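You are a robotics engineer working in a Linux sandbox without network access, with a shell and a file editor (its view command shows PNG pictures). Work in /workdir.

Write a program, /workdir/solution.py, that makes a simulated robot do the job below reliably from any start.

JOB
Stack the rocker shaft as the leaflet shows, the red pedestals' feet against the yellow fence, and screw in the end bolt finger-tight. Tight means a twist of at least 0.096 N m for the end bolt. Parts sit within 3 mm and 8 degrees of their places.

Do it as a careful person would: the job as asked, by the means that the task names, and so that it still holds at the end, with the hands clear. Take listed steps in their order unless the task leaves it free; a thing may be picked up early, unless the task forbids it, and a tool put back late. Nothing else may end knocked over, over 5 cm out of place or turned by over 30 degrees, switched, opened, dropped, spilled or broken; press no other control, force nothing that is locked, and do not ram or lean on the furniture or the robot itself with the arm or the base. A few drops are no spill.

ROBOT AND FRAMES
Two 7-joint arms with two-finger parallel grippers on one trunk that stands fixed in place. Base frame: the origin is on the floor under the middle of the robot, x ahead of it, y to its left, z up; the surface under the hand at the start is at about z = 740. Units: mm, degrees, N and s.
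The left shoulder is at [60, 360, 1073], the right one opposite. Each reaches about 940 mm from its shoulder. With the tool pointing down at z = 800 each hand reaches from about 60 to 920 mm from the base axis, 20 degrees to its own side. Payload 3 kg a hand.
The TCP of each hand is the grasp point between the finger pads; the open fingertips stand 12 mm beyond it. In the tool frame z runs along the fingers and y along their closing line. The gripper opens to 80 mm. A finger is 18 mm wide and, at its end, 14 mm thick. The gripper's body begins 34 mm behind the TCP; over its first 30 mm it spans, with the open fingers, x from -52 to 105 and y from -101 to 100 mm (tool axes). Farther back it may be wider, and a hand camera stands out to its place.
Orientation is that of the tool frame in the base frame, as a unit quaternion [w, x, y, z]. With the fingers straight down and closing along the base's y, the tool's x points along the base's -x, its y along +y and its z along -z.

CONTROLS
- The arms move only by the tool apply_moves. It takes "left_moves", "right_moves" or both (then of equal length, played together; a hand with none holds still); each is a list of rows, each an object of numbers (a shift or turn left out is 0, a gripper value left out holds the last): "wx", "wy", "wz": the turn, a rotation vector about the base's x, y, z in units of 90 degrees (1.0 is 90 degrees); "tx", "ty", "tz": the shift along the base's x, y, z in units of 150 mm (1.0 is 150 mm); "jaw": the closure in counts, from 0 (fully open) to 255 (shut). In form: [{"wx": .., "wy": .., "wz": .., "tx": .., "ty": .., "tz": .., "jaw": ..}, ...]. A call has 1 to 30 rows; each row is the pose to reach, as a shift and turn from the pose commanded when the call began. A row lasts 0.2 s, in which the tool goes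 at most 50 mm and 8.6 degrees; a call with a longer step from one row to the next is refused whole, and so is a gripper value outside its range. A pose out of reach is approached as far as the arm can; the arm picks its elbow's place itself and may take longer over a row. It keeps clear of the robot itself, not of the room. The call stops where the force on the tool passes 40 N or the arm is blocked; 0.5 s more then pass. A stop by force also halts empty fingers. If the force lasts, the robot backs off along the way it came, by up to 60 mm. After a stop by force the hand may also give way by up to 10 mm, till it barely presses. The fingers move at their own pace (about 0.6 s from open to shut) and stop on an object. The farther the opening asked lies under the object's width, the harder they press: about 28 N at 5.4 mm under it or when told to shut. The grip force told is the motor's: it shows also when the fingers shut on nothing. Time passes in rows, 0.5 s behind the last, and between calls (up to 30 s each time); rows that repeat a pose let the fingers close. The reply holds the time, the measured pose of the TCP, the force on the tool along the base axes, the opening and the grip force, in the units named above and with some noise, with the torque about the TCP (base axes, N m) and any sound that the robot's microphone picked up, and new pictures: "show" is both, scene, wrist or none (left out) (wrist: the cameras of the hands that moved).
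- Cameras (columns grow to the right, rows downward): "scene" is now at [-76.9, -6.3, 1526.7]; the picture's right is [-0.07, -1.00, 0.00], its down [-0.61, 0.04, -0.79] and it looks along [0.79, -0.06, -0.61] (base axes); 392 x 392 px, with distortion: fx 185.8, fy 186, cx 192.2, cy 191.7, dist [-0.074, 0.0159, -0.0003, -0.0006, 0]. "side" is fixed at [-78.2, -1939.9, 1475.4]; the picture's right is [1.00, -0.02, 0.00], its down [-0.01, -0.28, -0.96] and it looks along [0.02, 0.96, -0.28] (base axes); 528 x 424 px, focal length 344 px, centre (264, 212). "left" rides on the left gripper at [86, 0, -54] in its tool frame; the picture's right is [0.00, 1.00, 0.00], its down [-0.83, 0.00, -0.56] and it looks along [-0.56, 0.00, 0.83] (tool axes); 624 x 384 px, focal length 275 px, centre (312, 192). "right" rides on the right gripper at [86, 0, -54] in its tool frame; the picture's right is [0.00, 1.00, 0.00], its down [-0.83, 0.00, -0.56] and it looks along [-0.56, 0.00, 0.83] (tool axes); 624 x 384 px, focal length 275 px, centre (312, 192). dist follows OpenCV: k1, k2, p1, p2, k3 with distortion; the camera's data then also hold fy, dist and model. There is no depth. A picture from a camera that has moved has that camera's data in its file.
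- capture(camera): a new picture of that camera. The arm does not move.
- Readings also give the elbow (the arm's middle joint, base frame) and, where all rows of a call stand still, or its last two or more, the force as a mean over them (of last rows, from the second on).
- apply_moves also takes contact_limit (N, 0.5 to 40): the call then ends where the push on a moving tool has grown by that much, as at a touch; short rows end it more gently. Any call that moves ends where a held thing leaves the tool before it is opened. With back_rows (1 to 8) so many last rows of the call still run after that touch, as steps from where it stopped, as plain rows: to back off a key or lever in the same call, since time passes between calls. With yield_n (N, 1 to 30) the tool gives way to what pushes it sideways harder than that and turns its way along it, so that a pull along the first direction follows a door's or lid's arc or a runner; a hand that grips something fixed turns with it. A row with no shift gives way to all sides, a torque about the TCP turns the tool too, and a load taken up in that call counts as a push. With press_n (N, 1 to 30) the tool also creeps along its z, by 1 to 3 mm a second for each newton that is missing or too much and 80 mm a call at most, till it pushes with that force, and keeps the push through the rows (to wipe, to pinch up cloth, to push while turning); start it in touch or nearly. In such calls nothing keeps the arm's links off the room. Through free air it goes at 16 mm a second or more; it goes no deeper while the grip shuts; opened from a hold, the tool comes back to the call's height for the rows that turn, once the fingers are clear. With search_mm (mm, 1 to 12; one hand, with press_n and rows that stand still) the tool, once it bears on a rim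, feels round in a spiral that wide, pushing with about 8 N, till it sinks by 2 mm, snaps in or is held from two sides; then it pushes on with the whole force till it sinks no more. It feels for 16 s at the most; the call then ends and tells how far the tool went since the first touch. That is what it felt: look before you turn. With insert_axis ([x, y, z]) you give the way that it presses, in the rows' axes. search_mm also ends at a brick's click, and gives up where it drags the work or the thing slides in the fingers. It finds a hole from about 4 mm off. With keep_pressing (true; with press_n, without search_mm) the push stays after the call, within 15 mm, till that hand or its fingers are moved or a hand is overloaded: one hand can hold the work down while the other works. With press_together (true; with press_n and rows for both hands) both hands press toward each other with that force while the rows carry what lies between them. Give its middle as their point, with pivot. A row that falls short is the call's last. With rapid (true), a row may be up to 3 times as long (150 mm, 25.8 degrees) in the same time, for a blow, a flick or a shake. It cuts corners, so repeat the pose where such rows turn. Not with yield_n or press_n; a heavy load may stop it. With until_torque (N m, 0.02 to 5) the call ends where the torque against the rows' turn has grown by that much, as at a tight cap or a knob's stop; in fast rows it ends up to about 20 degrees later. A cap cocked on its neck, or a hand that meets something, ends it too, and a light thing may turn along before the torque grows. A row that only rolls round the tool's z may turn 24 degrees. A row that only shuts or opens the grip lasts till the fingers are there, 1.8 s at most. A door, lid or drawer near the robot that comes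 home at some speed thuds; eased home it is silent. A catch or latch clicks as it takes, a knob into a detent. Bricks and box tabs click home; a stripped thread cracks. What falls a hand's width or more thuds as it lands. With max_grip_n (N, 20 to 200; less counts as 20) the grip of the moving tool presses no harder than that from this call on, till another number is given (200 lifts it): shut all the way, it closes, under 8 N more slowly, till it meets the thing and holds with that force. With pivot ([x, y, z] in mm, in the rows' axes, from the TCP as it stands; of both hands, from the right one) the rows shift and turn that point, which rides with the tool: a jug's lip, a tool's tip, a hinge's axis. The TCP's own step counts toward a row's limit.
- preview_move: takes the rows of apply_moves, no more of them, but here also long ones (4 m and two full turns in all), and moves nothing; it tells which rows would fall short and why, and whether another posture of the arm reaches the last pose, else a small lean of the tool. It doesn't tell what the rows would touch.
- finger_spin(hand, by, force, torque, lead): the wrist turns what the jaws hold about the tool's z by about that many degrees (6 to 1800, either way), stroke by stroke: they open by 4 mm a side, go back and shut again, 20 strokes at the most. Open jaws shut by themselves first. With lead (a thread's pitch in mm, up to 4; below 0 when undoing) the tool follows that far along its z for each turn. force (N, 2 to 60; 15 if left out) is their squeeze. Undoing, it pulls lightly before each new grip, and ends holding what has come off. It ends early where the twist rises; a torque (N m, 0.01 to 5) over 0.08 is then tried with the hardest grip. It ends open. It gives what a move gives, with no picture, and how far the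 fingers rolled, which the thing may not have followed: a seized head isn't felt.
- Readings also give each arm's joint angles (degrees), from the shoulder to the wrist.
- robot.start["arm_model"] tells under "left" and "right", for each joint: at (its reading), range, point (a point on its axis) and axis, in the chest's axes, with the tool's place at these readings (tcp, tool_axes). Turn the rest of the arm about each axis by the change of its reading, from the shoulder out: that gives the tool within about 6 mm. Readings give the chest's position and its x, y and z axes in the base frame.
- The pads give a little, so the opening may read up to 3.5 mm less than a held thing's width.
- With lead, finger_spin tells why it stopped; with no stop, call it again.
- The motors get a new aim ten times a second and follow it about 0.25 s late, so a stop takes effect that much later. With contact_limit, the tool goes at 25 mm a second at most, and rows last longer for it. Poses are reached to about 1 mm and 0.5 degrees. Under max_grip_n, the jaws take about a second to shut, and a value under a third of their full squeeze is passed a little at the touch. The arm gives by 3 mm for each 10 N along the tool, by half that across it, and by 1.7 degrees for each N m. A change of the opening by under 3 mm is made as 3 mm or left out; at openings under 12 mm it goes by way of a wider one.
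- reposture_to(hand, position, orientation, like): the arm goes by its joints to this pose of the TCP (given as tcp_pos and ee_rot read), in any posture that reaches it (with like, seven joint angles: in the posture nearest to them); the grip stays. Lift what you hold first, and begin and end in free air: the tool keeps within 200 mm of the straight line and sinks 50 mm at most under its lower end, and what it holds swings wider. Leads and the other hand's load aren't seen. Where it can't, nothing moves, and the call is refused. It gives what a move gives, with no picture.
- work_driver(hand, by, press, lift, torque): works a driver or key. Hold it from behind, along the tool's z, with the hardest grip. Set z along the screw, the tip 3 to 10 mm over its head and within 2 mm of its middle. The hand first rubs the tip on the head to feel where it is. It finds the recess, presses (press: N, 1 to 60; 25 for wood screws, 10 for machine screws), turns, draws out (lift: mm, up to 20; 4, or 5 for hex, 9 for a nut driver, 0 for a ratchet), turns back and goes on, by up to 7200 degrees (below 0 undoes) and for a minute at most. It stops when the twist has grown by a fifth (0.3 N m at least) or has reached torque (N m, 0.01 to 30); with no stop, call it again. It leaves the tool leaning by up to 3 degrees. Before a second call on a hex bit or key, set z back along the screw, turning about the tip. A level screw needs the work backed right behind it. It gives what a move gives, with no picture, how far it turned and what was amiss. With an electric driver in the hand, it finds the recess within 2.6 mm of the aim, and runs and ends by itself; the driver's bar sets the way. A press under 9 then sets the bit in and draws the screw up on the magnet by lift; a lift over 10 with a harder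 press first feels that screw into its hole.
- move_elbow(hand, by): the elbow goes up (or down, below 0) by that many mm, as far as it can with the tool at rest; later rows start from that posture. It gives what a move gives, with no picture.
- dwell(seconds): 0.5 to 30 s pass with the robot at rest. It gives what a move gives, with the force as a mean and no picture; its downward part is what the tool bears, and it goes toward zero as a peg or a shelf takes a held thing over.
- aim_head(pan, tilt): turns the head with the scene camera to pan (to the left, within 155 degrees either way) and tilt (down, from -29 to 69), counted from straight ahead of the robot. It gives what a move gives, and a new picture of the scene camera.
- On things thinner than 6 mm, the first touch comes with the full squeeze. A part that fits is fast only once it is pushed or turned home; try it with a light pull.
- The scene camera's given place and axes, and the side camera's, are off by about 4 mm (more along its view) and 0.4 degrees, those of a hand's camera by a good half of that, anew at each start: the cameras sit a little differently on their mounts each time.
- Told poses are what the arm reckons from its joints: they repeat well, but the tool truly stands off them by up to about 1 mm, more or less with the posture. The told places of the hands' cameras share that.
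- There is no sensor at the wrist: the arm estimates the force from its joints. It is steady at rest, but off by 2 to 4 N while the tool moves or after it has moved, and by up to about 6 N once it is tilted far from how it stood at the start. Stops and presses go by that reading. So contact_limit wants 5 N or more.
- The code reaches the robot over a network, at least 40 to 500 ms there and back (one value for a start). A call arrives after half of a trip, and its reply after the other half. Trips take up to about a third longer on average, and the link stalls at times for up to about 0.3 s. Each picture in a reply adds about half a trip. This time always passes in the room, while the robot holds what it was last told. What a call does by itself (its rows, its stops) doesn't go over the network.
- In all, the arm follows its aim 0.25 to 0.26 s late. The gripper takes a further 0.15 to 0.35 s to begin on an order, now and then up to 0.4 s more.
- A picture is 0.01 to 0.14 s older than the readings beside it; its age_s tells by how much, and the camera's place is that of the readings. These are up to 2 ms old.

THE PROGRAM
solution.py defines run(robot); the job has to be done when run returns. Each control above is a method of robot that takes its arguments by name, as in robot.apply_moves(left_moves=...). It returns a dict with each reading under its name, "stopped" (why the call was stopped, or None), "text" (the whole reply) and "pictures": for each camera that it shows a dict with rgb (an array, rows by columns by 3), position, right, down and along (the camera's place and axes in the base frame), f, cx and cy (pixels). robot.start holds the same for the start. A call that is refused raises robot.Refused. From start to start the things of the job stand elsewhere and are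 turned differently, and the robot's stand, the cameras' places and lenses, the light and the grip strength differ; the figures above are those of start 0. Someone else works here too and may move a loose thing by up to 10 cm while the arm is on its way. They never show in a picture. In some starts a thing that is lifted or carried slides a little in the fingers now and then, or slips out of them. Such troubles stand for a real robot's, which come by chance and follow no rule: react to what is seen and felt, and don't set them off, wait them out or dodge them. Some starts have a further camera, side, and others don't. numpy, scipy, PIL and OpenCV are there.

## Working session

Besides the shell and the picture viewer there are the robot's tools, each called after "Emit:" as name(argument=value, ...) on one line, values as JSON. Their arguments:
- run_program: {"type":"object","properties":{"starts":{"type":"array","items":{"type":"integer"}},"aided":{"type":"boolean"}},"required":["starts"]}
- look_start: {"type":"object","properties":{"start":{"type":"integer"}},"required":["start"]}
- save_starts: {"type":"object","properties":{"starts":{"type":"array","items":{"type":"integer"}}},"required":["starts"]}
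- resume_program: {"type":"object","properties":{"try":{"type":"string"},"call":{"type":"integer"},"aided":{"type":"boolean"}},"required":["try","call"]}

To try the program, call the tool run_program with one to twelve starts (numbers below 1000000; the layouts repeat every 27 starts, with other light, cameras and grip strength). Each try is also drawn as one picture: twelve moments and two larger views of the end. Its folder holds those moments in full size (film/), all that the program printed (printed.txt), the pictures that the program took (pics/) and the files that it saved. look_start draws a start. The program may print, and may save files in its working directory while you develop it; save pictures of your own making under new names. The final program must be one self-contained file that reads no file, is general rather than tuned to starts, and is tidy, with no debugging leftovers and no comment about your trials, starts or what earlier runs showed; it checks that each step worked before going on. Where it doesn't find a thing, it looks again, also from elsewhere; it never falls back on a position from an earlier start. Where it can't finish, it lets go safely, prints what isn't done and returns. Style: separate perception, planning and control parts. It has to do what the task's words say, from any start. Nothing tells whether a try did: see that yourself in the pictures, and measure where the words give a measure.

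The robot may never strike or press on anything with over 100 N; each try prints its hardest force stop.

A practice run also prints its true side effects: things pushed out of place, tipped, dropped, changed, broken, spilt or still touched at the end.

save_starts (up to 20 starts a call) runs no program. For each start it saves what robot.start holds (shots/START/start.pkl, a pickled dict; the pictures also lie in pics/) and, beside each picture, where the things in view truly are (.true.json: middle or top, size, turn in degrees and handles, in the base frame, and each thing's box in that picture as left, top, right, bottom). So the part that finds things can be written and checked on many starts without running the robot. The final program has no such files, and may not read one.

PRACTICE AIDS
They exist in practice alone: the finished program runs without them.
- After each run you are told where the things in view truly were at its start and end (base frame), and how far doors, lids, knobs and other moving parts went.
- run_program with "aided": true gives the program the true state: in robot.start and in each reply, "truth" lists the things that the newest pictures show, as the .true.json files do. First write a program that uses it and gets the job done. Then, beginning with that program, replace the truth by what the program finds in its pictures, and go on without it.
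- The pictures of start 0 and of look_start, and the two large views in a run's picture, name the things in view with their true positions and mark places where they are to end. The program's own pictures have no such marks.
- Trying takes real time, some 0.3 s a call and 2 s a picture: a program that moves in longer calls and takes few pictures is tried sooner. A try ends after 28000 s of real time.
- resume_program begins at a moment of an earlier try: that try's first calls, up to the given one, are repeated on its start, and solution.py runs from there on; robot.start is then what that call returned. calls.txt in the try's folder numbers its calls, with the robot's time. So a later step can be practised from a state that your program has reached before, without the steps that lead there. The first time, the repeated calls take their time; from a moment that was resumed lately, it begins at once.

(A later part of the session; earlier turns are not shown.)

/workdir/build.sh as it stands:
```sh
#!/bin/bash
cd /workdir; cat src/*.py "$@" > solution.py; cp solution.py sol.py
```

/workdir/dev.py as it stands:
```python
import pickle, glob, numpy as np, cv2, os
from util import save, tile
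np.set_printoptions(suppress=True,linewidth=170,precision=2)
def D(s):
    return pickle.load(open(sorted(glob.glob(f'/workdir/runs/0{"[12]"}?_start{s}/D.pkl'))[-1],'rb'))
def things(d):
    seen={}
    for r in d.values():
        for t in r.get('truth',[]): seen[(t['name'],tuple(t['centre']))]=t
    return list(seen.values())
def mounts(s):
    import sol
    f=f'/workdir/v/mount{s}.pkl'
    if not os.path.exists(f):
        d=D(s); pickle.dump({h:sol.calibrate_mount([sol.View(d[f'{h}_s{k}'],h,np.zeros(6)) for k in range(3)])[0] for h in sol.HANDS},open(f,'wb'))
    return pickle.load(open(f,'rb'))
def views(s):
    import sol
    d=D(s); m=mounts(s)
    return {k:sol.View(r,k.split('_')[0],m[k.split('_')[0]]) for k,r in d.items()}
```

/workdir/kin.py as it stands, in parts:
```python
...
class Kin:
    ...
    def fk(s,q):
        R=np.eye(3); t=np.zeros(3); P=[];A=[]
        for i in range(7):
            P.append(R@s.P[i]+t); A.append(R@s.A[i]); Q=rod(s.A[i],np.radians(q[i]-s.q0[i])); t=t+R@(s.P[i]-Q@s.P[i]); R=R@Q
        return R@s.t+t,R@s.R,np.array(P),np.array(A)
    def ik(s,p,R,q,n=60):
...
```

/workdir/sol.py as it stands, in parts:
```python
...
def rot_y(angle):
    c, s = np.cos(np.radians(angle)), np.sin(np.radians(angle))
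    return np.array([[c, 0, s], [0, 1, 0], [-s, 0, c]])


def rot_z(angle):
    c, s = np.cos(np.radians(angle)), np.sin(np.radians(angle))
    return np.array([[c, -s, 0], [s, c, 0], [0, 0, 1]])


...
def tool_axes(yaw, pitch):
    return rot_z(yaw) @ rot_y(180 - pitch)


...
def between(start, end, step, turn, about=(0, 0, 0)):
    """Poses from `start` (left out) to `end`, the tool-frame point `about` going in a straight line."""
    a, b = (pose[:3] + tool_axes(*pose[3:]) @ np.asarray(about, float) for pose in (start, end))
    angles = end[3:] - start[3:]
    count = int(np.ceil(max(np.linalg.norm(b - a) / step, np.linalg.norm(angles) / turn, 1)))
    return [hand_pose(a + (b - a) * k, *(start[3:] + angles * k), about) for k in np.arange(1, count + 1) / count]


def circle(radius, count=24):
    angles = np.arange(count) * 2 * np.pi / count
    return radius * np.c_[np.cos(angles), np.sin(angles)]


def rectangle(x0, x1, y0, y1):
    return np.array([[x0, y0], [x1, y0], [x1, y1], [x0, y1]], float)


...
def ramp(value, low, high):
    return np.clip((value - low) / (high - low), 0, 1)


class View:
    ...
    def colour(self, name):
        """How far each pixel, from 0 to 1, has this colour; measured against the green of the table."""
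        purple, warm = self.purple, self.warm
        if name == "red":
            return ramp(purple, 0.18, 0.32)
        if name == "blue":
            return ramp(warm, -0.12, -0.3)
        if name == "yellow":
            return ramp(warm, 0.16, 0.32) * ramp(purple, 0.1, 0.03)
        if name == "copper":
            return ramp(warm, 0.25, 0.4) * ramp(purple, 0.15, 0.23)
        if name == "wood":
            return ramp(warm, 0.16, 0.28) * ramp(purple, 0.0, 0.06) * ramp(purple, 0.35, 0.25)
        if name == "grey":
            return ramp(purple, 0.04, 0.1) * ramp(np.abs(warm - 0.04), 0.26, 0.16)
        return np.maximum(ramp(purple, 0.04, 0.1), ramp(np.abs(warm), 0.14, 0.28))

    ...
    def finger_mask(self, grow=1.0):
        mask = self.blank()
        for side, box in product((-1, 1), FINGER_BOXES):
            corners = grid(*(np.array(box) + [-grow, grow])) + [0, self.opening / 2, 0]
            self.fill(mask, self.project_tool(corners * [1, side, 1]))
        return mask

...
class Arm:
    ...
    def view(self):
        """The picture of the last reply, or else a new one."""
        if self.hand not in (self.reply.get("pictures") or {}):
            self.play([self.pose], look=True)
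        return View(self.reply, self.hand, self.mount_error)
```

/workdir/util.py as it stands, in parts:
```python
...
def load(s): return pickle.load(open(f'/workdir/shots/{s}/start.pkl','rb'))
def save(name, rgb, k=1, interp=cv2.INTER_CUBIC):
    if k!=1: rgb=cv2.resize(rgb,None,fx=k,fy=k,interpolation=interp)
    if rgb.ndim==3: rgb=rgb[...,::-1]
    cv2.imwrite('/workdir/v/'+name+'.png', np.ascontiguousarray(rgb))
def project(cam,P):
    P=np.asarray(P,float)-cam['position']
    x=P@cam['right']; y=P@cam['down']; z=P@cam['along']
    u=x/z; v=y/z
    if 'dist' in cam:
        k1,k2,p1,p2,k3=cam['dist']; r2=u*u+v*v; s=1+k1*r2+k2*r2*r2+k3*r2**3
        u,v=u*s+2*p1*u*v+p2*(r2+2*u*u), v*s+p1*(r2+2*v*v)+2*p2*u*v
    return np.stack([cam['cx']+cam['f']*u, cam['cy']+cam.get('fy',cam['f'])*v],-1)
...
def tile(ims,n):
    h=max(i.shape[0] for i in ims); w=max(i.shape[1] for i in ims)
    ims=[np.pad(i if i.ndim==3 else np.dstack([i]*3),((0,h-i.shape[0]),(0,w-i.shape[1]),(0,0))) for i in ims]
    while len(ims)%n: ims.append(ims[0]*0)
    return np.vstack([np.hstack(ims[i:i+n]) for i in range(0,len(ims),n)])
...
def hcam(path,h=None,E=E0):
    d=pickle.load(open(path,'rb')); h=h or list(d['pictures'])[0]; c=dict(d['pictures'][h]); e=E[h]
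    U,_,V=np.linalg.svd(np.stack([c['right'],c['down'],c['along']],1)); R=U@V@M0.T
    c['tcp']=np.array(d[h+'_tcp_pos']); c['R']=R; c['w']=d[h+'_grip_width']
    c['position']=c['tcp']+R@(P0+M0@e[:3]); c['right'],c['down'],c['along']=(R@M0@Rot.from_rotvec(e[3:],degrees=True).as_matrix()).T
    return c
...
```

View /workdir/v/a.png

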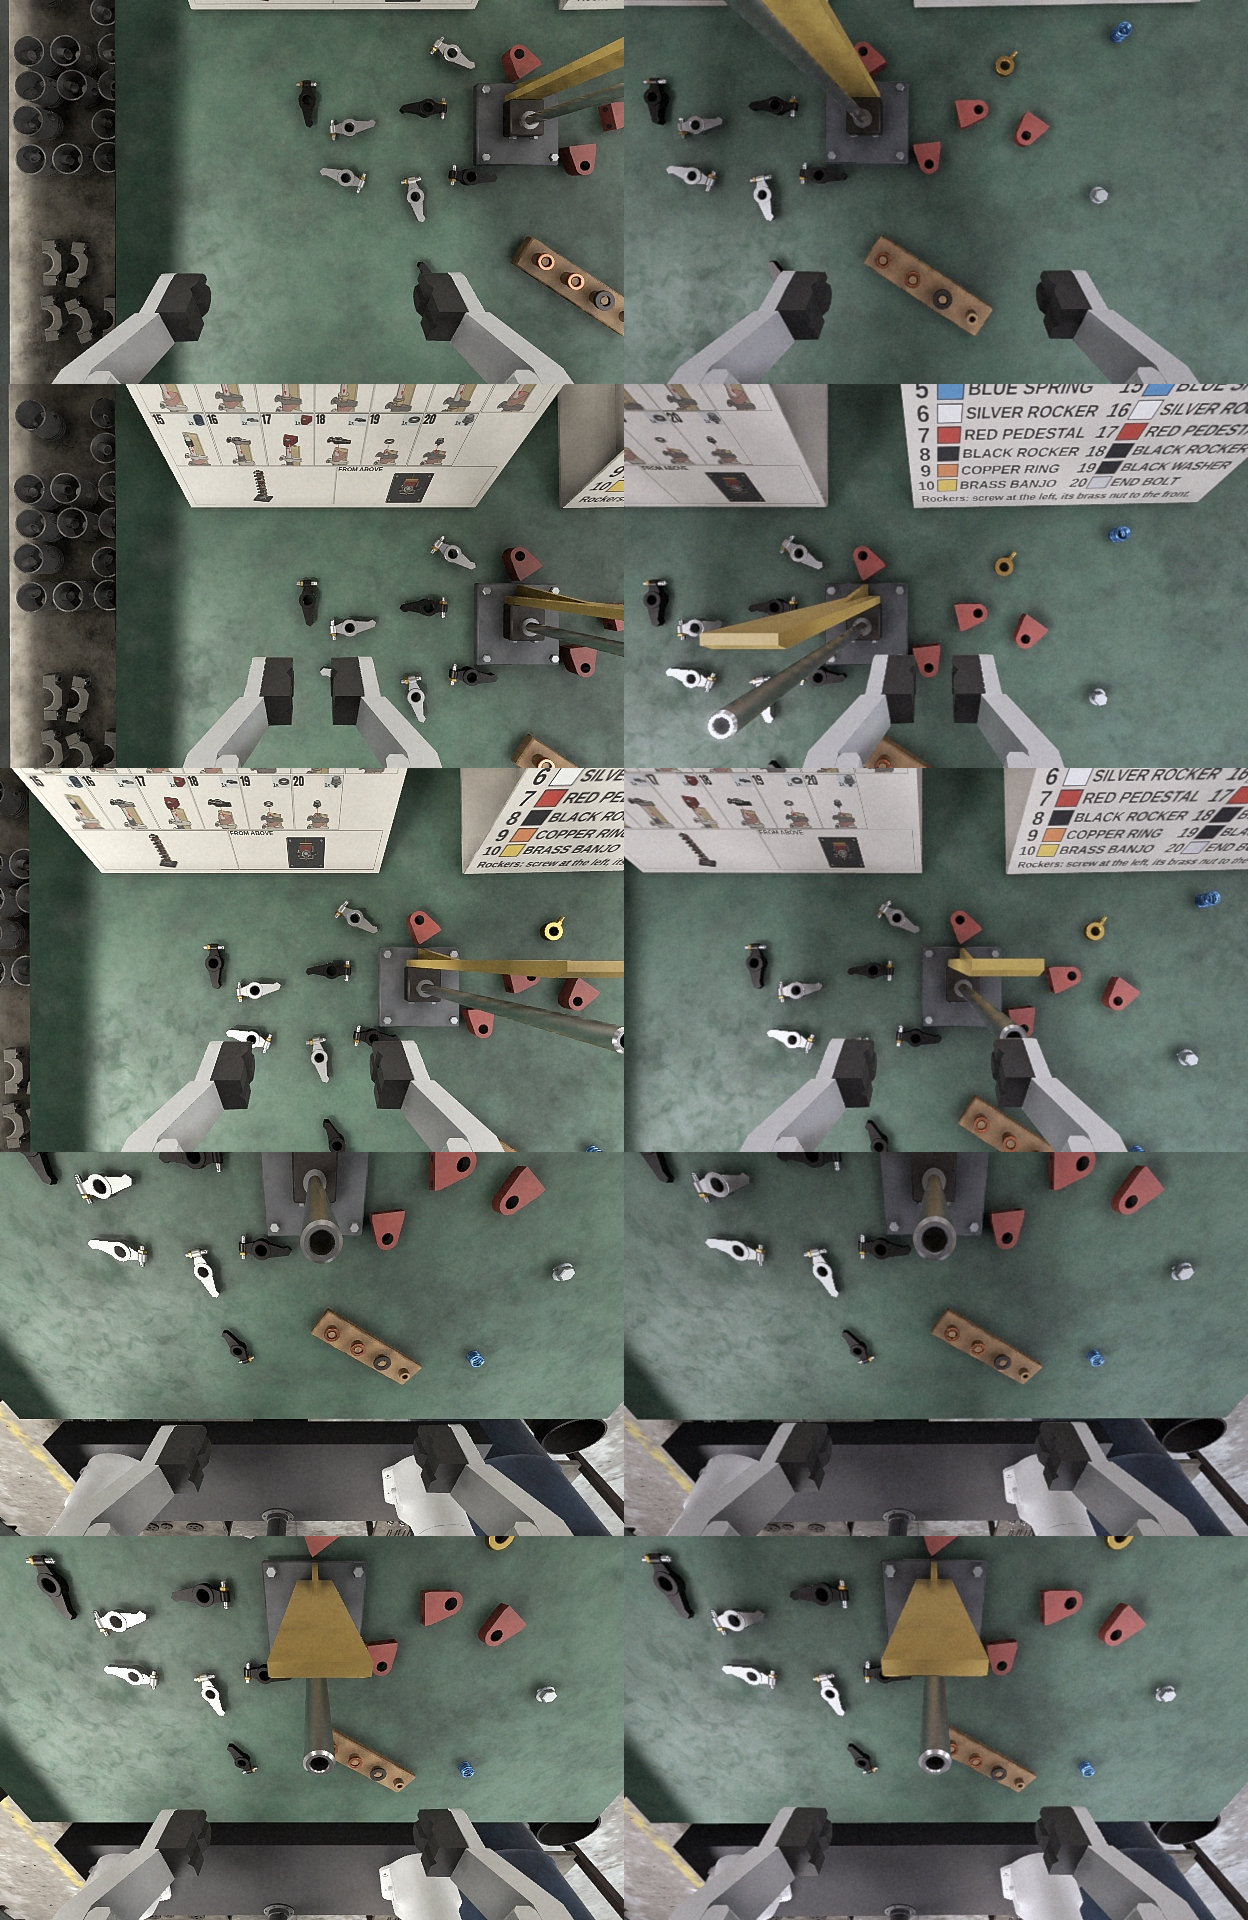

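```bash
cd /workdir && cat > t1.py <<'E'
from dev import *
from util import load
from kin import Kin, Rot
import sol
np.set_printoptions(precision=0)
for s in (0,5):
  st=load(s); d=D(s)
  for h in ('left','right'):
    K=Kin(st,h); q=np.array(st[h+'_joint angles']); pose=np.r_[st[h+'_tcp_pos'],0,0]
    ways=[(np.array([470,-400,1090,90,0.]),None)] if h=='right' else []
    Y=-180 if h=='left' else 180
    for k in ('s0','s1','s2','t0','t1'):
        r=d[h+'_'+k]; ways.append((np.r_[r[h+'_tcp_pos'],Y,-34.2 if k[0]=='s' else 0],np.array(r[h+'_joint angles'])))
    for w,qq in ways:
        for p in sol.between(pose,w,45,8): q,e=K.ik(p[:3],sol.tool_axes(*p[3:]),q)
        pose=w
        if qq is not None:
            print(s,h,w,'sim',q,'real',qq, 'dwrist %.0f delbow %.0f'%(np.linalg.norm(K.fk(q)[2][5]-K.fk(qq)[2][5]),np.linalg.norm(K.fk(q)[2][3]-K.fk(qq)[2][3]))); q=qq
print(st['arm_model']['left'])
E
python3 t1.py; ls runs/013_start0/*.pkl | wc -l; python3 -c "
import pickle,glob,numpy as np
for n in ['p1_top','p1_a','p1_b','p1_c','p1_d','r2_top','r2_a','r2_b','r2_c','r2_d','s1_top','s1_a','s1_b','s1_c','c1_top','c1_a','c1_c','b1_top']:
    d=pickle.load(open('runs/013_start0/'+n+'.pkl','rb')); h=list(d['pictures'])[0]; print(n,h,d[h+'_tcp_pos'],d[h+'_joint angles'],d[h+'_elbow'])
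"
```

```text
0 left [ 520.  200. 1058. -180.  -34.] sim [  22.  -19.   -5.  152.  -39.   18. -128.] real [  22.  -19.   -5.  152.  -40.   18. -128.] dwrist 1 delbow 1
0 left [ 689.  200. 1057. -180.  -34.] sim [  23.    7.  -10.  124.  -23.   17. -146.] real [  22.    7.   -9.  124.  -24.   17. -145.] dwrist 1 delbow 1
0 left [ 659.   60. 1068. -180.  -34.] sim [  33.   10.   -5.  116.  -33.   27. -126.] real [  32.   10.   -4.  116.  -34.   27. -125.] dwrist 1 delbow 1
0 left [ 645.    0. 1060. -180.    0.] sim [  28.   25.    5.   85.   -2.   70. -147.] real [  27.   25.    6.   85.   -2.   70. -147.] dwrist 1 delbow 2
0 left [ 700.    0. 1055. -180.    0.] sim [  26.   36.    5.   68.   -3.   75. -149.] real [  28.   36.    3.   68.   -2.   75. -150.] dwrist 1 delbow 3
0 right [ 519. -199. 1057.  180.  -34.] sim [  34.  -20.  -16.  151.  -47.   20. -123.] real [  32.  -20.  -15.  151.  -46.   20. -123.] dwrist 0 delbow 3
0 right [ 690. -200. 1057.  180.  -34.] sim [  36.    8.  -22.  124.  -19.   16. -149.] real [  33.    8.  -20.  124.  -20.   16. -148.] dwrist 1 delbow 2
0 right [ 659.  -60. 1067.  180.  -34.] sim [  44.   11.  -17.  116.  -29.   26. -129.] real [  47.   11.  -20.  116.  -29.   25. -129.] dwrist 1 delbow 3
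0 right [ 643.    0. 1060.  180.    0.] sim [  40.   25.  -10.   85.    5.   70. -151.] real [  39.   26.   -9.   85.    4.   70. -151.] dwrist 1 delbow 2
0 right [ 698.    1. 1054.  180.    0.] sim [  35.   36.   -9.   69.    5.   75. -153.] real [  35.   36.   -8.   68.    5.   76. -153.] dwrist 1 delbow 2
5 left [ 520.  200. 1058. -180.  -34.] sim [  18.  -19.   -0.  152.  -35.   17. -131.] real [  18.  -19.   -1.  152.  -36.   17. -131.] dwrist 1 delbow 1
5 left [ 690.  200. 1058. -180.  -34.] sim [  18.    7.   -4.  123.  -24.   17. -145.] real [  17.    7.   -4.  123.  -24.   18. -145.] dwrist 1 delbow 0
5 left [ 660.   60. 1067. -180.  -34.] sim [  28.   10.   -1.  116.  -34.   27. -126.] real [  27.   10.    0.  116.  -34.   27. -125.] dwrist 1 delbow 1
5 left [ 594.  -98. 1060. -180.    0.] sim [  32.   29.   12.   79.   -6.   72. -136.] real [  31.   30.   13.   79.   -7.   72. -136.] dwrist 1 delbow 2
5 left [ 650.  -98. 1055. -180.    0.] sim [  31.   40.   12.   62.   -8.   78. -139.] real [  30.   40.   12.   63.   -8.   78. -139.] dwrist 1 delbow 1
5 right [ 520. -200. 1057.  180.  -34.] sim [  30.  -20.  -13.  151.  -45.   20. -125.] real [  30.  -20.  -13.  151.  -44.   20. -126.] dwrist 0 delbow 1
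5 right [ 690. -200. 1057.  180.  -34.] sim [  32.    8.  -19.  124.  -20.   17. -148.] real [  30.    8.  -17.  124.  -20.   17. -148.] dwrist 1 delbow 1
5 right [ 660.  -60. 1068.  180.  -34.] sim [  41.   10.  -14.  116.  -30.   26. -128.] real [  40.   10.  -13.  116.  -31.   26. -128.] dwrist 1 delbow 1
5 right [ 595. -100. 1060.  180.    0.] sim [  33.    9.   -8.  109.    1.   62. -155.] real [  33.    9.   -7.  109.    1.   62. -155.] dwrist 1 delbow 0
5 right [ 650. -100. 1055.  180.    0.] sim [  31.   18.   -8.   97.    3.   65. -158.] real [  34.   18.  -11.   97.    4.   65. -158.] dwrist 2 delbow 4
{'at': [6.71, 1.69, 4.37, 100.26, -0.11, 78.04, 11.07], 'range': [[-164.0, 164.0], [-99.0, 99.0], [-164.0, 164.0], [6.0, 174.0], [-164.0, 164.0], [-33.0, 179.0], [-209.0, 119.0]], 'point': [[60.0, 360.0, 0.0], [60.0, 360.0, 0.0], [69.3, 358.9, 315.9], [150.2, 343.1, 313.4], [535.7, 267.6, 314.6], [535.7, 267.6, 314.6], [622.0, 250.6, 207.7]], 'axis': [[0.0, 0.0, -1.0], [0.1169, 0.9931, 0.0], [-0.0294, 0.0035, -0.9996], [0.1921, 0.9814, -0.0023], [-0.96, 0.1884, 0.207], [0.1925, 0.9813, -0.0003], [-0.0001, 0.0003, 1.0]], 'slides': [False, False, False, False, False, False, False], 'tcp': [622.0, 250.6, 107.7], 'tool_axes': [[-1.0, 0.0005, -0.0001], [0.0005, 1.0, -0.0003], [0.0001, -0.0003, -1.0]]}
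22
p1_top right [578.8, 7.2, 792.0] [43.4, 52.1, -2.3, 80.3, -21.7, 74.9, -32.5] [280.0, -155.9, 1202.0]
p1_a right [727.6, -0.7, 1043.9] [15.7, 45.5, 22.3, 57.3, -15.9, 80.0, -145.6] [320.1, -255.1, 1240.1]
p1_b right [725.6, -0.3, 999.6] [49.9, 31.8, -18.7, 103.1, -128.9, 42.9, -26.7] [229.8, -199.0, 1300.0]
p1_c right [725.5, -0.4, 803.9] [47.7, 55.2, -14.6, 94.0, -132.0, 53.1, -13.9] [281.0, -147.8, 1188.1]
p1_d right [664.7, -0.5, 819.2] [53.6, 47.6, -15.4, 107.0, -130.2, 57.8, -12.2] [247.9, -142.0, 1227.1]
r2_top left [679.2, 211.5, 791.7] [5.7, 60.7, 10.5, 63.9, -4.4, 90.1, 10.0] [372.0, 314.1, 1156.9]
r2_a left [709.8, -5.6, 1039.7] [7.8, 44.5, 35.4, 64.1, -24.5, 78.3, -140.4] [320.1, 275.9, 1250.8]
r2_b left [704.2, -5.0, 1006.9] [27.7, 26.3, 6.8, 105.9, -123.5, 41.2, -42.3] [244.1, 252.1, 1319.9]
r2_c left [703.6, -5.0, 816.4] [28.9, 48.0, 7.2, 99.5, -135.2, 52.3, -27.7] [309.0, 210.9, 1223.0]
r2_d left [643.4, -5.6, 830.7] [31.6, 40.5, 8.2, 111.6, -133.0, 57.2, -25.2] [280.9, 210.1, 1260.0]
s1_top right [496.2, -25.5, 791.7] [38.2, 38.7, 6.8, 105.4, -31.1, 65.6, -25.1] [259.9, -191.0, 1268.0]
s1_a right [709.4, -0.4, 1040.5] [11.1, 41.6, 28.1, 66.1, -18.9, 76.4, -142.6] [312.1, -271.0, 1261.0]
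s1_b right [705.4, -0.7, 1006.3] [37.8, 26.2, -5.3, 105.8, -122.9, 37.9, -38.6] [232.8, -235.0, 1320.0]
s1_c right [705.4, 0.0, 832.5] [38.1, 45.8, -3.8, 100.1, -132.1, 47.4, -23.5] [287.1, -189.1, 1234.0]
c1_top right [604.6, -84.2, 815.9] [34.9, 42.0, -0.7, 95.3, -30.0, 66.7, -37.9] [284.0, -205.0, 1253.0]
c1_a right [709.6, -0.7, 1034.1] [11.7, 41.4, 26.7, 67.1, -17.8, 75.2, -142.7] [311.2, -270.0, 1261.0]
c1_c right [704.9, -0.4, 844.7] [39.0, 44.2, -4.9, 100.9, -131.2, 46.4, -24.1] [281.1, -190.0, 1241.9]
b1_top right [756.7, -195.7, 791.9] [27.6, 65.4, -12.5, 58.1, -18.0, 76.4, -51.4] [353.1, -226.9, 1130.9]
```

```bash
cd /workdir && cat > t2.py <<'E'
from dev import *
from util import load, project
from kin import Kin
def spheres(K,q):
    t,R,P,A=K.fk(q); W=P[5]; f=-A[4]; s=A[5]; z=R[:,2]; F=t-207*z; o=(F-W)/np.linalg.norm(F-W)
    return [(W,55,0),(W+50*s,58,0),(W+75*s,50,3),(W-70*f+88*s,36,1),(W-140*f+75*s,36,1),(W-210*f+15*s,62,0),(W-280*f,58,0),(F,46,2),(F-35*z,48,2),(F+45*z,46,2),(F+80*z,46,2),(P[3],62,0)]
ims=[]
for s_,cam in ((0,'scene'),(5,'scene'),(0,'side')):
    st=load(s_); c=st['pictures'][cam]; k=3 if cam=='scene' else 5; im=cv2.resize(c['rgb'],None,fx=k,fy=k,interpolation=cv2.INTER_CUBIC)
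    for h in ('left','right'):
        K=Kin(st,h)
        for p,r,col in spheres(K,st[h+'_joint angles']):
            u=project(c,p); d=p-c['position']; e=np.cross(d,c['right']); e/=np.linalg.norm(e); g=np.cross(d,e); g/=np.linalg.norm(g)
            a=np.linspace(0,6.28,30)[:,None]; uv=project(c,p+r*(np.cos(a)*e+np.sin(a)*g))
            cv2.polylines(im,[(uv*k).astype(np.int32)],True,[(255,0,0),(0,0,255),(0,200,0),(255,0,255)][col],1)
    ims.append(im[300:750] if cam=='scene' else im[500:1100,1100:2276])
save('a',tile(ims,1))
E
python3 t2.py
```

```text
(no output)
```

View /workdir/v/a.png

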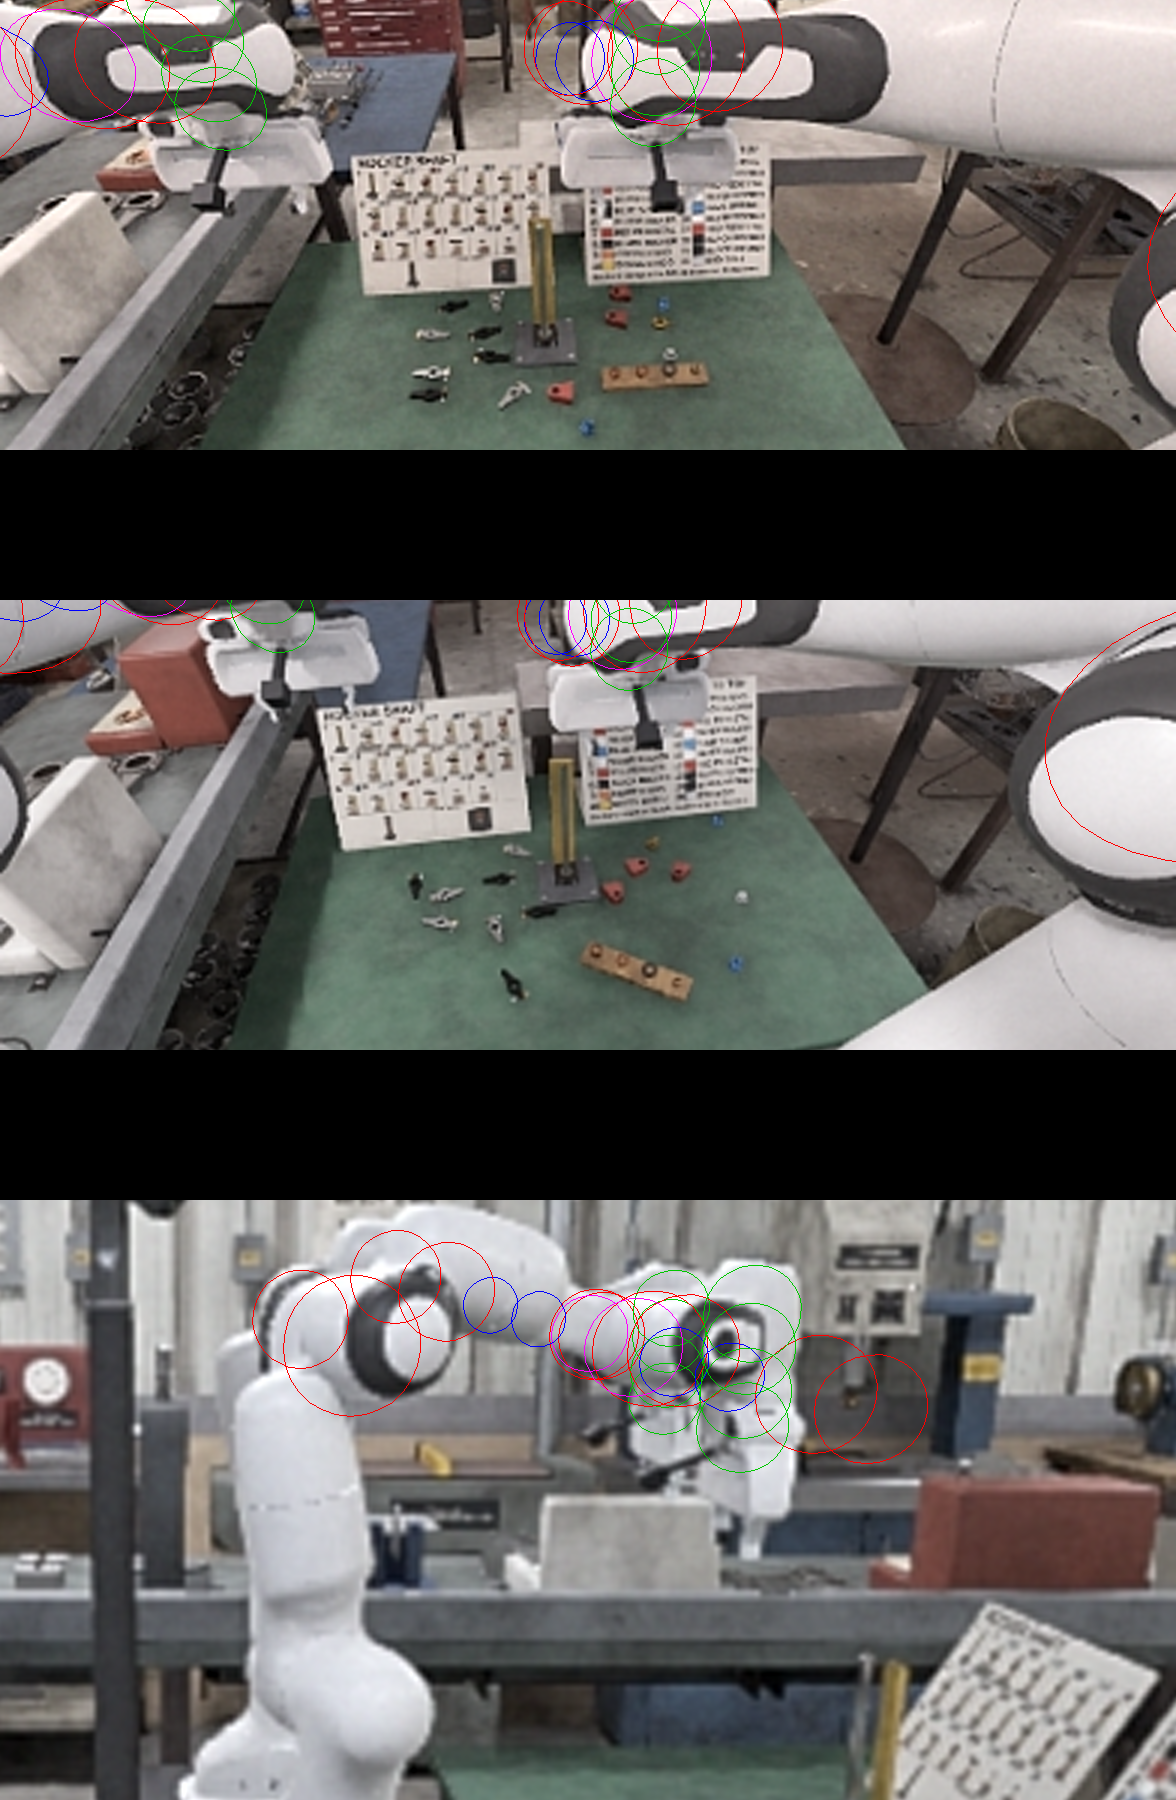

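```bash
cd /workdir && python3 - <<'E'
s=open('t2.py').read()
s=s.replace("def spheres(K,q):","def spheres(K,q,h):").replace("f=-A[4]; s=A[5];","f=A[4]*np.sign(A[4]@(W-P[3])); s=A[5]*np.sign(K.A[5][1])*(-1 if h=='left' else 1);").replace("st[h+'_joint angles']):","st[h+'_joint angles'],h):")
s=s.replace("((0,'scene'),(5,'scene'),(0,'side'))","((0,'scene'),(0,'side'))").replace("im[300:750]","im[220:600]").replace("im[500:1100,1100:2276]","im[480:900,1200:2000]")
s+="print(st['arm_model']['right'])"
open('t2.py','w').write(s)
E
python3 t2.py
```

```text
{'at': [20.29, -11.71, 6.4, 115.69, 1.34, 75.95, 26.27], 'range': [[-164.0, 164.0], [-99.0, 99.0], [-164.0, 164.0], [6.0, 174.0], [-164.0, 164.0], [-33.0, 179.0], [-209.0, 119.0]], 'point': [[60.0, -360.0, 0.0], [60.0, -360.0, 0.0], [-0.1, -382.2, 309.4], [72.0, -345.8, 326.1], [423.2, -170.5, 312.9], [423.2, -170.5, 312.9], [502.2, -131.6, 205.9]], 'axis': [[0.0, 0.0, 1.0], [-0.3468, 0.938, 0.0], [-0.1903, -0.0704, 0.9792], [-0.447, 0.8942, -0.0226], [0.8702, 0.4288, -0.2427], [-0.4421, 0.897, 0.0], [0.0001, 0.0, -1.0]], 'slides': [False, False, False, False, False, False, False], 'tcp': [502.2, -131.6, 105.9], 'tool_axes': [[-1.0, 0.0005, -0.0001], [0.0005, 1.0, 0.0], [0.0001, 0.0, -1.0]]}
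```

View /workdir/v/a.png

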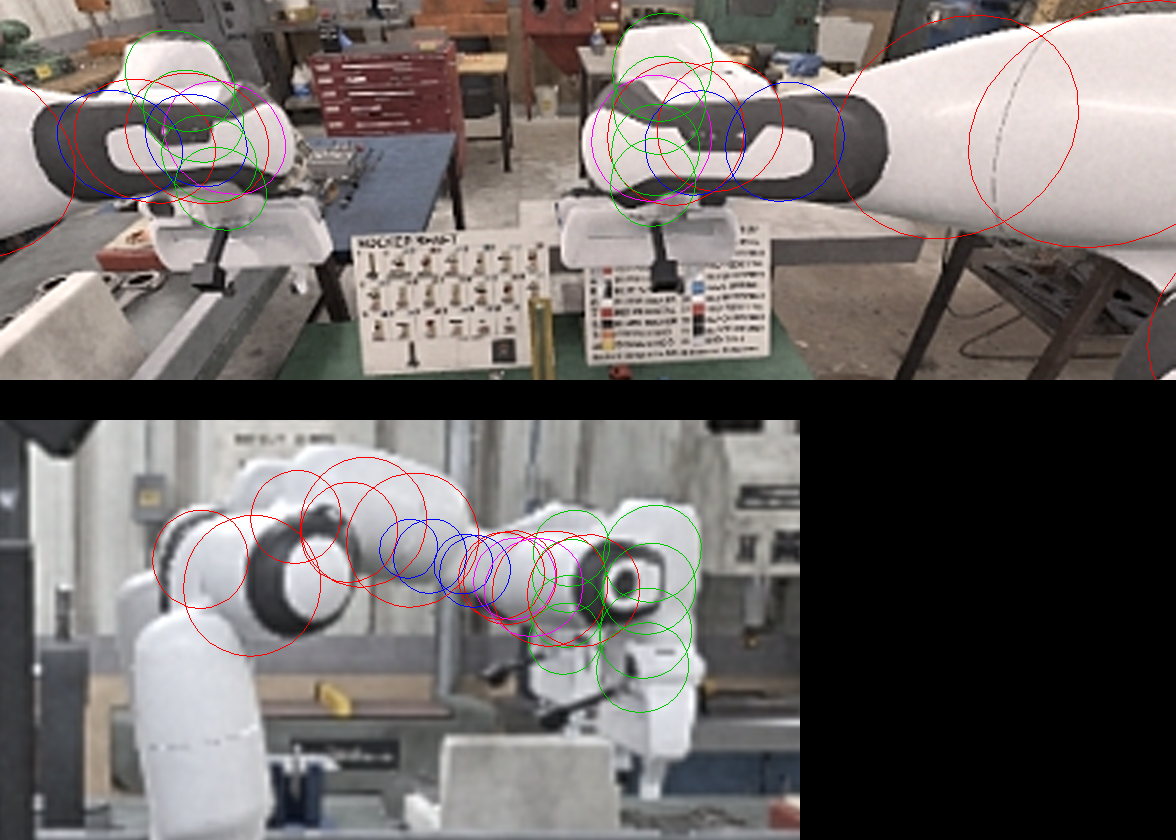

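```bash
cd /workdir
cat > t3.py <<'E'
from util import *
import sol
def portho(c,pos,yaw,z,R=(45,25),res=8):
    a=np.arange(-R[0],R[0],1/res); b=np.arange(-R[1],R[1],1/res); B,A=np.meshgrid(b,a,indexing='ij')
    # columns: part -y (tail to the right), rows: part -x (down)
    P=np.stack([-B,-A,np.full_like(A,z)],-1)@sol.rot_z(yaw).T+[*pos,0]
    uv=(project(c,P)-0.5).astype(np.float32); im=cv2.remap(c['rgb'],uv[...,0],uv[...,1],cv2.INTER_CUBIC)
    im=(255*(im/255.)**0.7).astype(np.uint8)
    for k in range(-40,41,10):
        for j in range(-20,21,10): cv2.drawMarker(im,(int((k+R[0])*res),int((j+R[1])*res)),(255,0,0),0,5)
    return im
U=lambda a:np.array([np.cos(np.radians(a)),np.sin(np.radians(a))])
if __name__=='__main__':
    ims=[]
    for f in ('013_start0/r2_top','010_start0/r1_top'):
        d=pickle.load(open('runs/'+f+'.pkl','rb')); c=hcam('runs/'+f+'.pkl')
        t=min(d['truth'],key=lambda t:np.hypot(*(t['centre'][:2]-c['position'][:2]))); print(t,c['position'])
        b=t['centre'][:2]-5*U(t['yaw'])+2.2*U(t['yaw']+90); ims.append(portho(c,b,t['yaw']+90,754))
    for f,z in (('013_start0/p1_top',758),('015_start0/banjo_top',750)):
        d=pickle.load(open('runs/'+f+'.pkl','rb')); c=hcam('runs/'+f+'.pkl')
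        t=min(d['truth'],key=lambda t:np.hypot(*(t['centre'][:2]-c['position'][:2]))); print(t,c['position'])
        b=t['centre'][:2]+(-8.5 if z==758 else 7.5)*U(t['yaw']+90); ims.append(portho(c,b,t['yaw']+180,z))
    save('a',tile(ims,2))
E
python3 t3.py; ls runs/008_start0/*.pkl runs/003_start0/*.pkl | xargs -n1 basename | tr '\n' ' '
```

```text
{'name': 'intake rocker', 'centre': [641.0, 215.0, 747.0], 'size': [69.0, 28.0, 14.0], 'yaw': 85.0, 'tilt': 0, 'foot_top_z': [740.0, 754.0]} [638.44810185 215.34109677 883.36852729]
{'name': 'exhaust rocker', 'centre': [592.0, 214.0, 747.0], 'size': [69.0, 28.0, 14.0], 'yaw': 85.0, 'tilt': 0, 'foot_top_z': [740.0, 754.0]} [589.93189612 213.99982985 883.46713199]
{'name': 'rocker pedestal', 'centre': [576.0, -24.0, 749.0], 'size': [38.0, 44.0, 18.0], 'yaw': 175.0, 'tilt': 0, 'foot_top_z': [740.0, 758.0]} [574.73143705 -31.57442731 891.32627298]
{'name': 'oil feed banjo', 'centre': [748.0, -243.0, 745.0], 'size': [27.0, 42.0, 10.0], 'yaw': -11.0, 'tilt': 0, 'foot_top_z': [740.0, 750.0]} [ 688.3785681  -223.11722399  894.53571335]
banjo.pkl leaf.pkl leaf2.pkl leaf3.pkl list.pkl rack.pkl rack2.pkl rack3.pkl rock.pkl top.pkl top2.pkl b1_a.pkl b1_b.pkl b1_c.pkl bolt0.pkl bolt1.pkl c1_a.pkl c1_b.pkl c1_c.pkl p1_a.pkl p1_b.pkl p1_c.pkl p2_a.pkl p2_b.pkl p2_c.pkl r1_a.pkl r1_b.pkl r1_c.pkl r2_a.pkl r2_b.pkl r2_c.pkl r3_a.pkl r3_b.pkl r3_c.pkl s1_a.pkl s1_b.pkl s1_c.pkl w1_a.pkl w1_b.pkl w1_c.pkl 
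```

View /workdir/v/a.png

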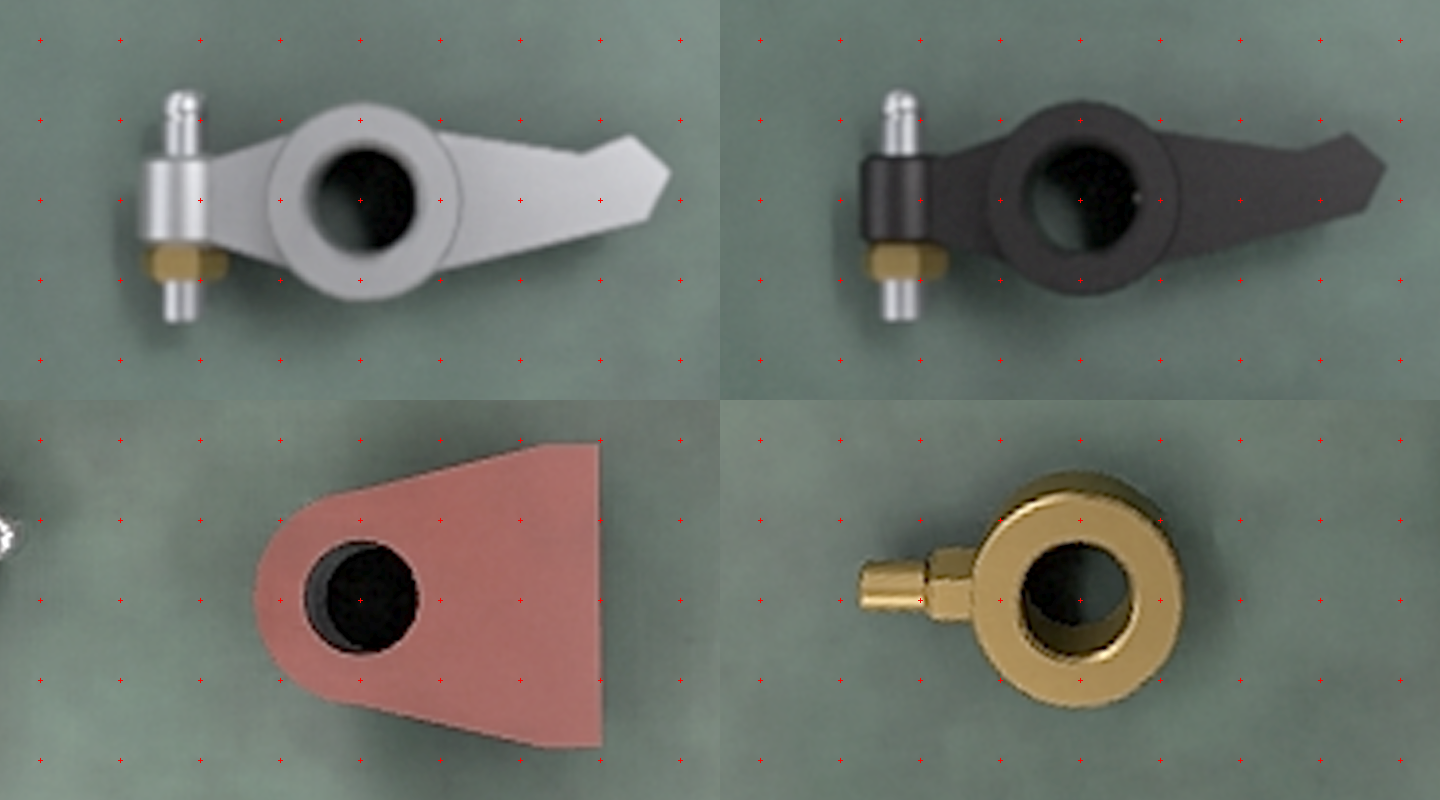

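```bash
cd /workdir && cat > src/b_parts.py <<'E'

# ======================================================================================================
# The parts, the stand and the leaflet's order
# ======================================================================================================

TABLE = 740.0
BORE_RADIUS = 7.2


@dataclass(frozen=True, eq=False)
class Kind:
    """A kind of thing.  Its frame has the origin under the bore and is turned as it sits in the stack."""
    name: str
    colour: str
    height: float
    slabs: tuple        # level prisms: outline (anticlockwise), bottom, top
    rods: tuple = ()    # level cylinders: one end, the other, radius
    bore: float = BORE_RADIUS
    round: bool = False


def disc(name, colour, diameter, height):
    return Kind(name, colour, height, ((circle(diameter / 2), 0, height),), round=True)


ROCKER_SLABS = ((circle(12.5), 0, 14),
                (np.array([[-8.5, -9.2], [-2.2, -36.1], [3.6, -39.1], [8.3, -34.2], [5.9, -28], [8.7, -9]]), 2, 12),
                (np.array([[8.5, 9.2], [5.2, 20], [-5.2, 20], [-8.5, 9.2]]), 2, 12))
ROCKER_RODS = (((-5.5, 24, 7), (5.5, 24, 7), 4.8), ((6, 24, 7), (14, 24, 7), 2), ((-16, 24, 7), (-11, 24, 7), 2),
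               ((-10.5, 24, 7), (-6, 24, 7), 5))
PEDESTAL_OUTLINE = np.r_[13 * np.array([[np.cos(a), np.sin(a)] for a in np.radians(np.linspace(104, 256, 11))]),
                         [[23, -19], [30, -19], [30, 19], [23, 19]]]

BLACK_ROCKER = Kind("black rocker", "any", 14, ROCKER_SLABS, ROCKER_RODS)
SILVER_ROCKER = replace(BLACK_ROCKER, name="silver rocker")
PEDESTAL = Kind("red pedestal", "red", 18, ((PEDESTAL_OUTLINE, 0, 18),))
BANJO = Kind("brass banjo", "brass", 10, ((circle(13.3), 0, 10),),
             (((-19, 0, 5), (-14, 0, 5), 4.6), ((-28.5, 0, 5), (-20, 0, 5), 3)))
SPRING = disc("blue spring", "blue", 21, 20)
RING = disc("copper ring", "copper", 22.6, 5)
WASHER = disc("black washer", "grey", 27.6, 4)
BOLT = Kind("end bolt", "grey", 22, ((circle(12), 10, 12), (circle(9.8, 6), 12, 22)), bore=0)
RACK = Kind("rack", "wood", 14, ((rectangle(-24, 24, -97, 97), 0, 14),), bore=0)
PEG_SEAT, PEG_TOP = 24.0, 36.0

HALF_STACK = (BLACK_ROCKER, PEDESTAL, SILVER_ROCKER, SPRING, SILVER_ROCKER, PEDESTAL, BLACK_ROCKER)
STACK = (*HALF_STACK, RING, BANJO, RING, *HALF_STACK, WASHER)

# The stand, about the shaft's axis with x toward the fence; heights are above the table.
SHAFT_RADIUS, SHAFT_TOP, COLLAR_TOP, FENCE_TOP, PLATE_TOP = 7.0, 282.0, 34.0, 270.0, 8.0
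PLATE = rectangle(-58, 58, -58, 58)
FENCE = rectangle(30.5, 38, -20, 20)


@dataclass(eq=False)
class Thing:
    kind: Kind
    place: np.ndarray
    yaw: float = 0.0
    tilt: float = 0.0  # about its own y

    @property
    def axes(self):
        return rot_z(self.yaw) @ rot_y(self.tilt)

    def world(self, points):
        return np.asarray(points, float) @ self.axes.T + self.place
E
python3 - <<'E'
s=open('/workdir/src/c_view.py').read()
s=s.replace('''        if name == "copper":''','''        if name == "brass":
            return ramp(warm, 0.14, 0.28) * ramp(purple, 0.26, 0.18)
        if name == "copper":''')
open('/workdir/src/c_view.py','w').write(s)
E
cat > src/d_find.py <<'E'

# ======================================================================================================
# Perception: finding things on the table
# ======================================================================================================

MAP_CORNER, MAP_SHAPE, MAP_CELL = np.array([300.0, -690.0]), (480, 920), 1.5


def map_places(cells):
    return MAP_CORNER + MAP_CELL * np.asarray(cells)


def map_mask(outline):
    mask = np.zeros(MAP_SHAPE, np.uint8)
    cv2.fillPoly(mask, [np.round((outline[:, :2] - MAP_CORNER)[:, ::-1] / MAP_CELL).astype(np.int32)], 1)
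    return mask > 0


def seen_from_above(view, image, z):
    """The image laid onto the map at height z; nan where the view shows nothing of it."""
    cells = rectangle(0, 40, 0, 40) + (view.tcp[:2] - MAP_CORNER) / MAP_CELL
    pixels = view.project(np.c_[map_places(cells), np.full(4, z)])
    warp = cv2.getPerspectiveTransform(cells[:, ::-1].astype(np.float32), pixels.astype(np.float32))
    image = np.where(view.finger_mask(2), np.nan, image).astype(np.float32)
    return cv2.warpPerspective(image, warp, MAP_SHAPE[::-1], flags=cv2.INTER_LINEAR | cv2.WARP_INVERSE_MAP,
                               borderValue=np.nan)


def colour_map(views, colour, z):
    """Where the views agree that something of this colour is at height z."""
    layers = np.sort([seen_from_above(view, view.colour(colour), z) for view in views], 0)
    return np.nan_to_num(np.where(np.isnan(layers[1]), layers[0], (layers[0] + layers[1]) / 2))
E
./build.sh; python3 - <<'E'
from dev import *
import sol
ims=[]
for s in (4,11):
    V=list(views(s).values())
    m=np.dstack([sol.colour_map(V,'red',758),sol.colour_map(V,'any',753),sol.colour_map(V,'blue',757)])
    m2=np.dstack([sol.colour_map(V,'copper',769),sol.colour_map(V,'wood',754)*.5+sol.colour_map(V,'brass',750)*.5,sol.colour_map(V,'grey',768)])
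    ims+=[(m[::-1,::-1]*255).astype(np.uint8),(m2[::-1,::-1]*255).astype(np.uint8)]
save('a',tile(ims,2))
P=np.array([t['centre'] for s in range(27) for t in things(D(s))]); print(P.min(0),P.max(0))
E
```

```text
[ 389. -487.  745.] [877. 369. 766.]
```

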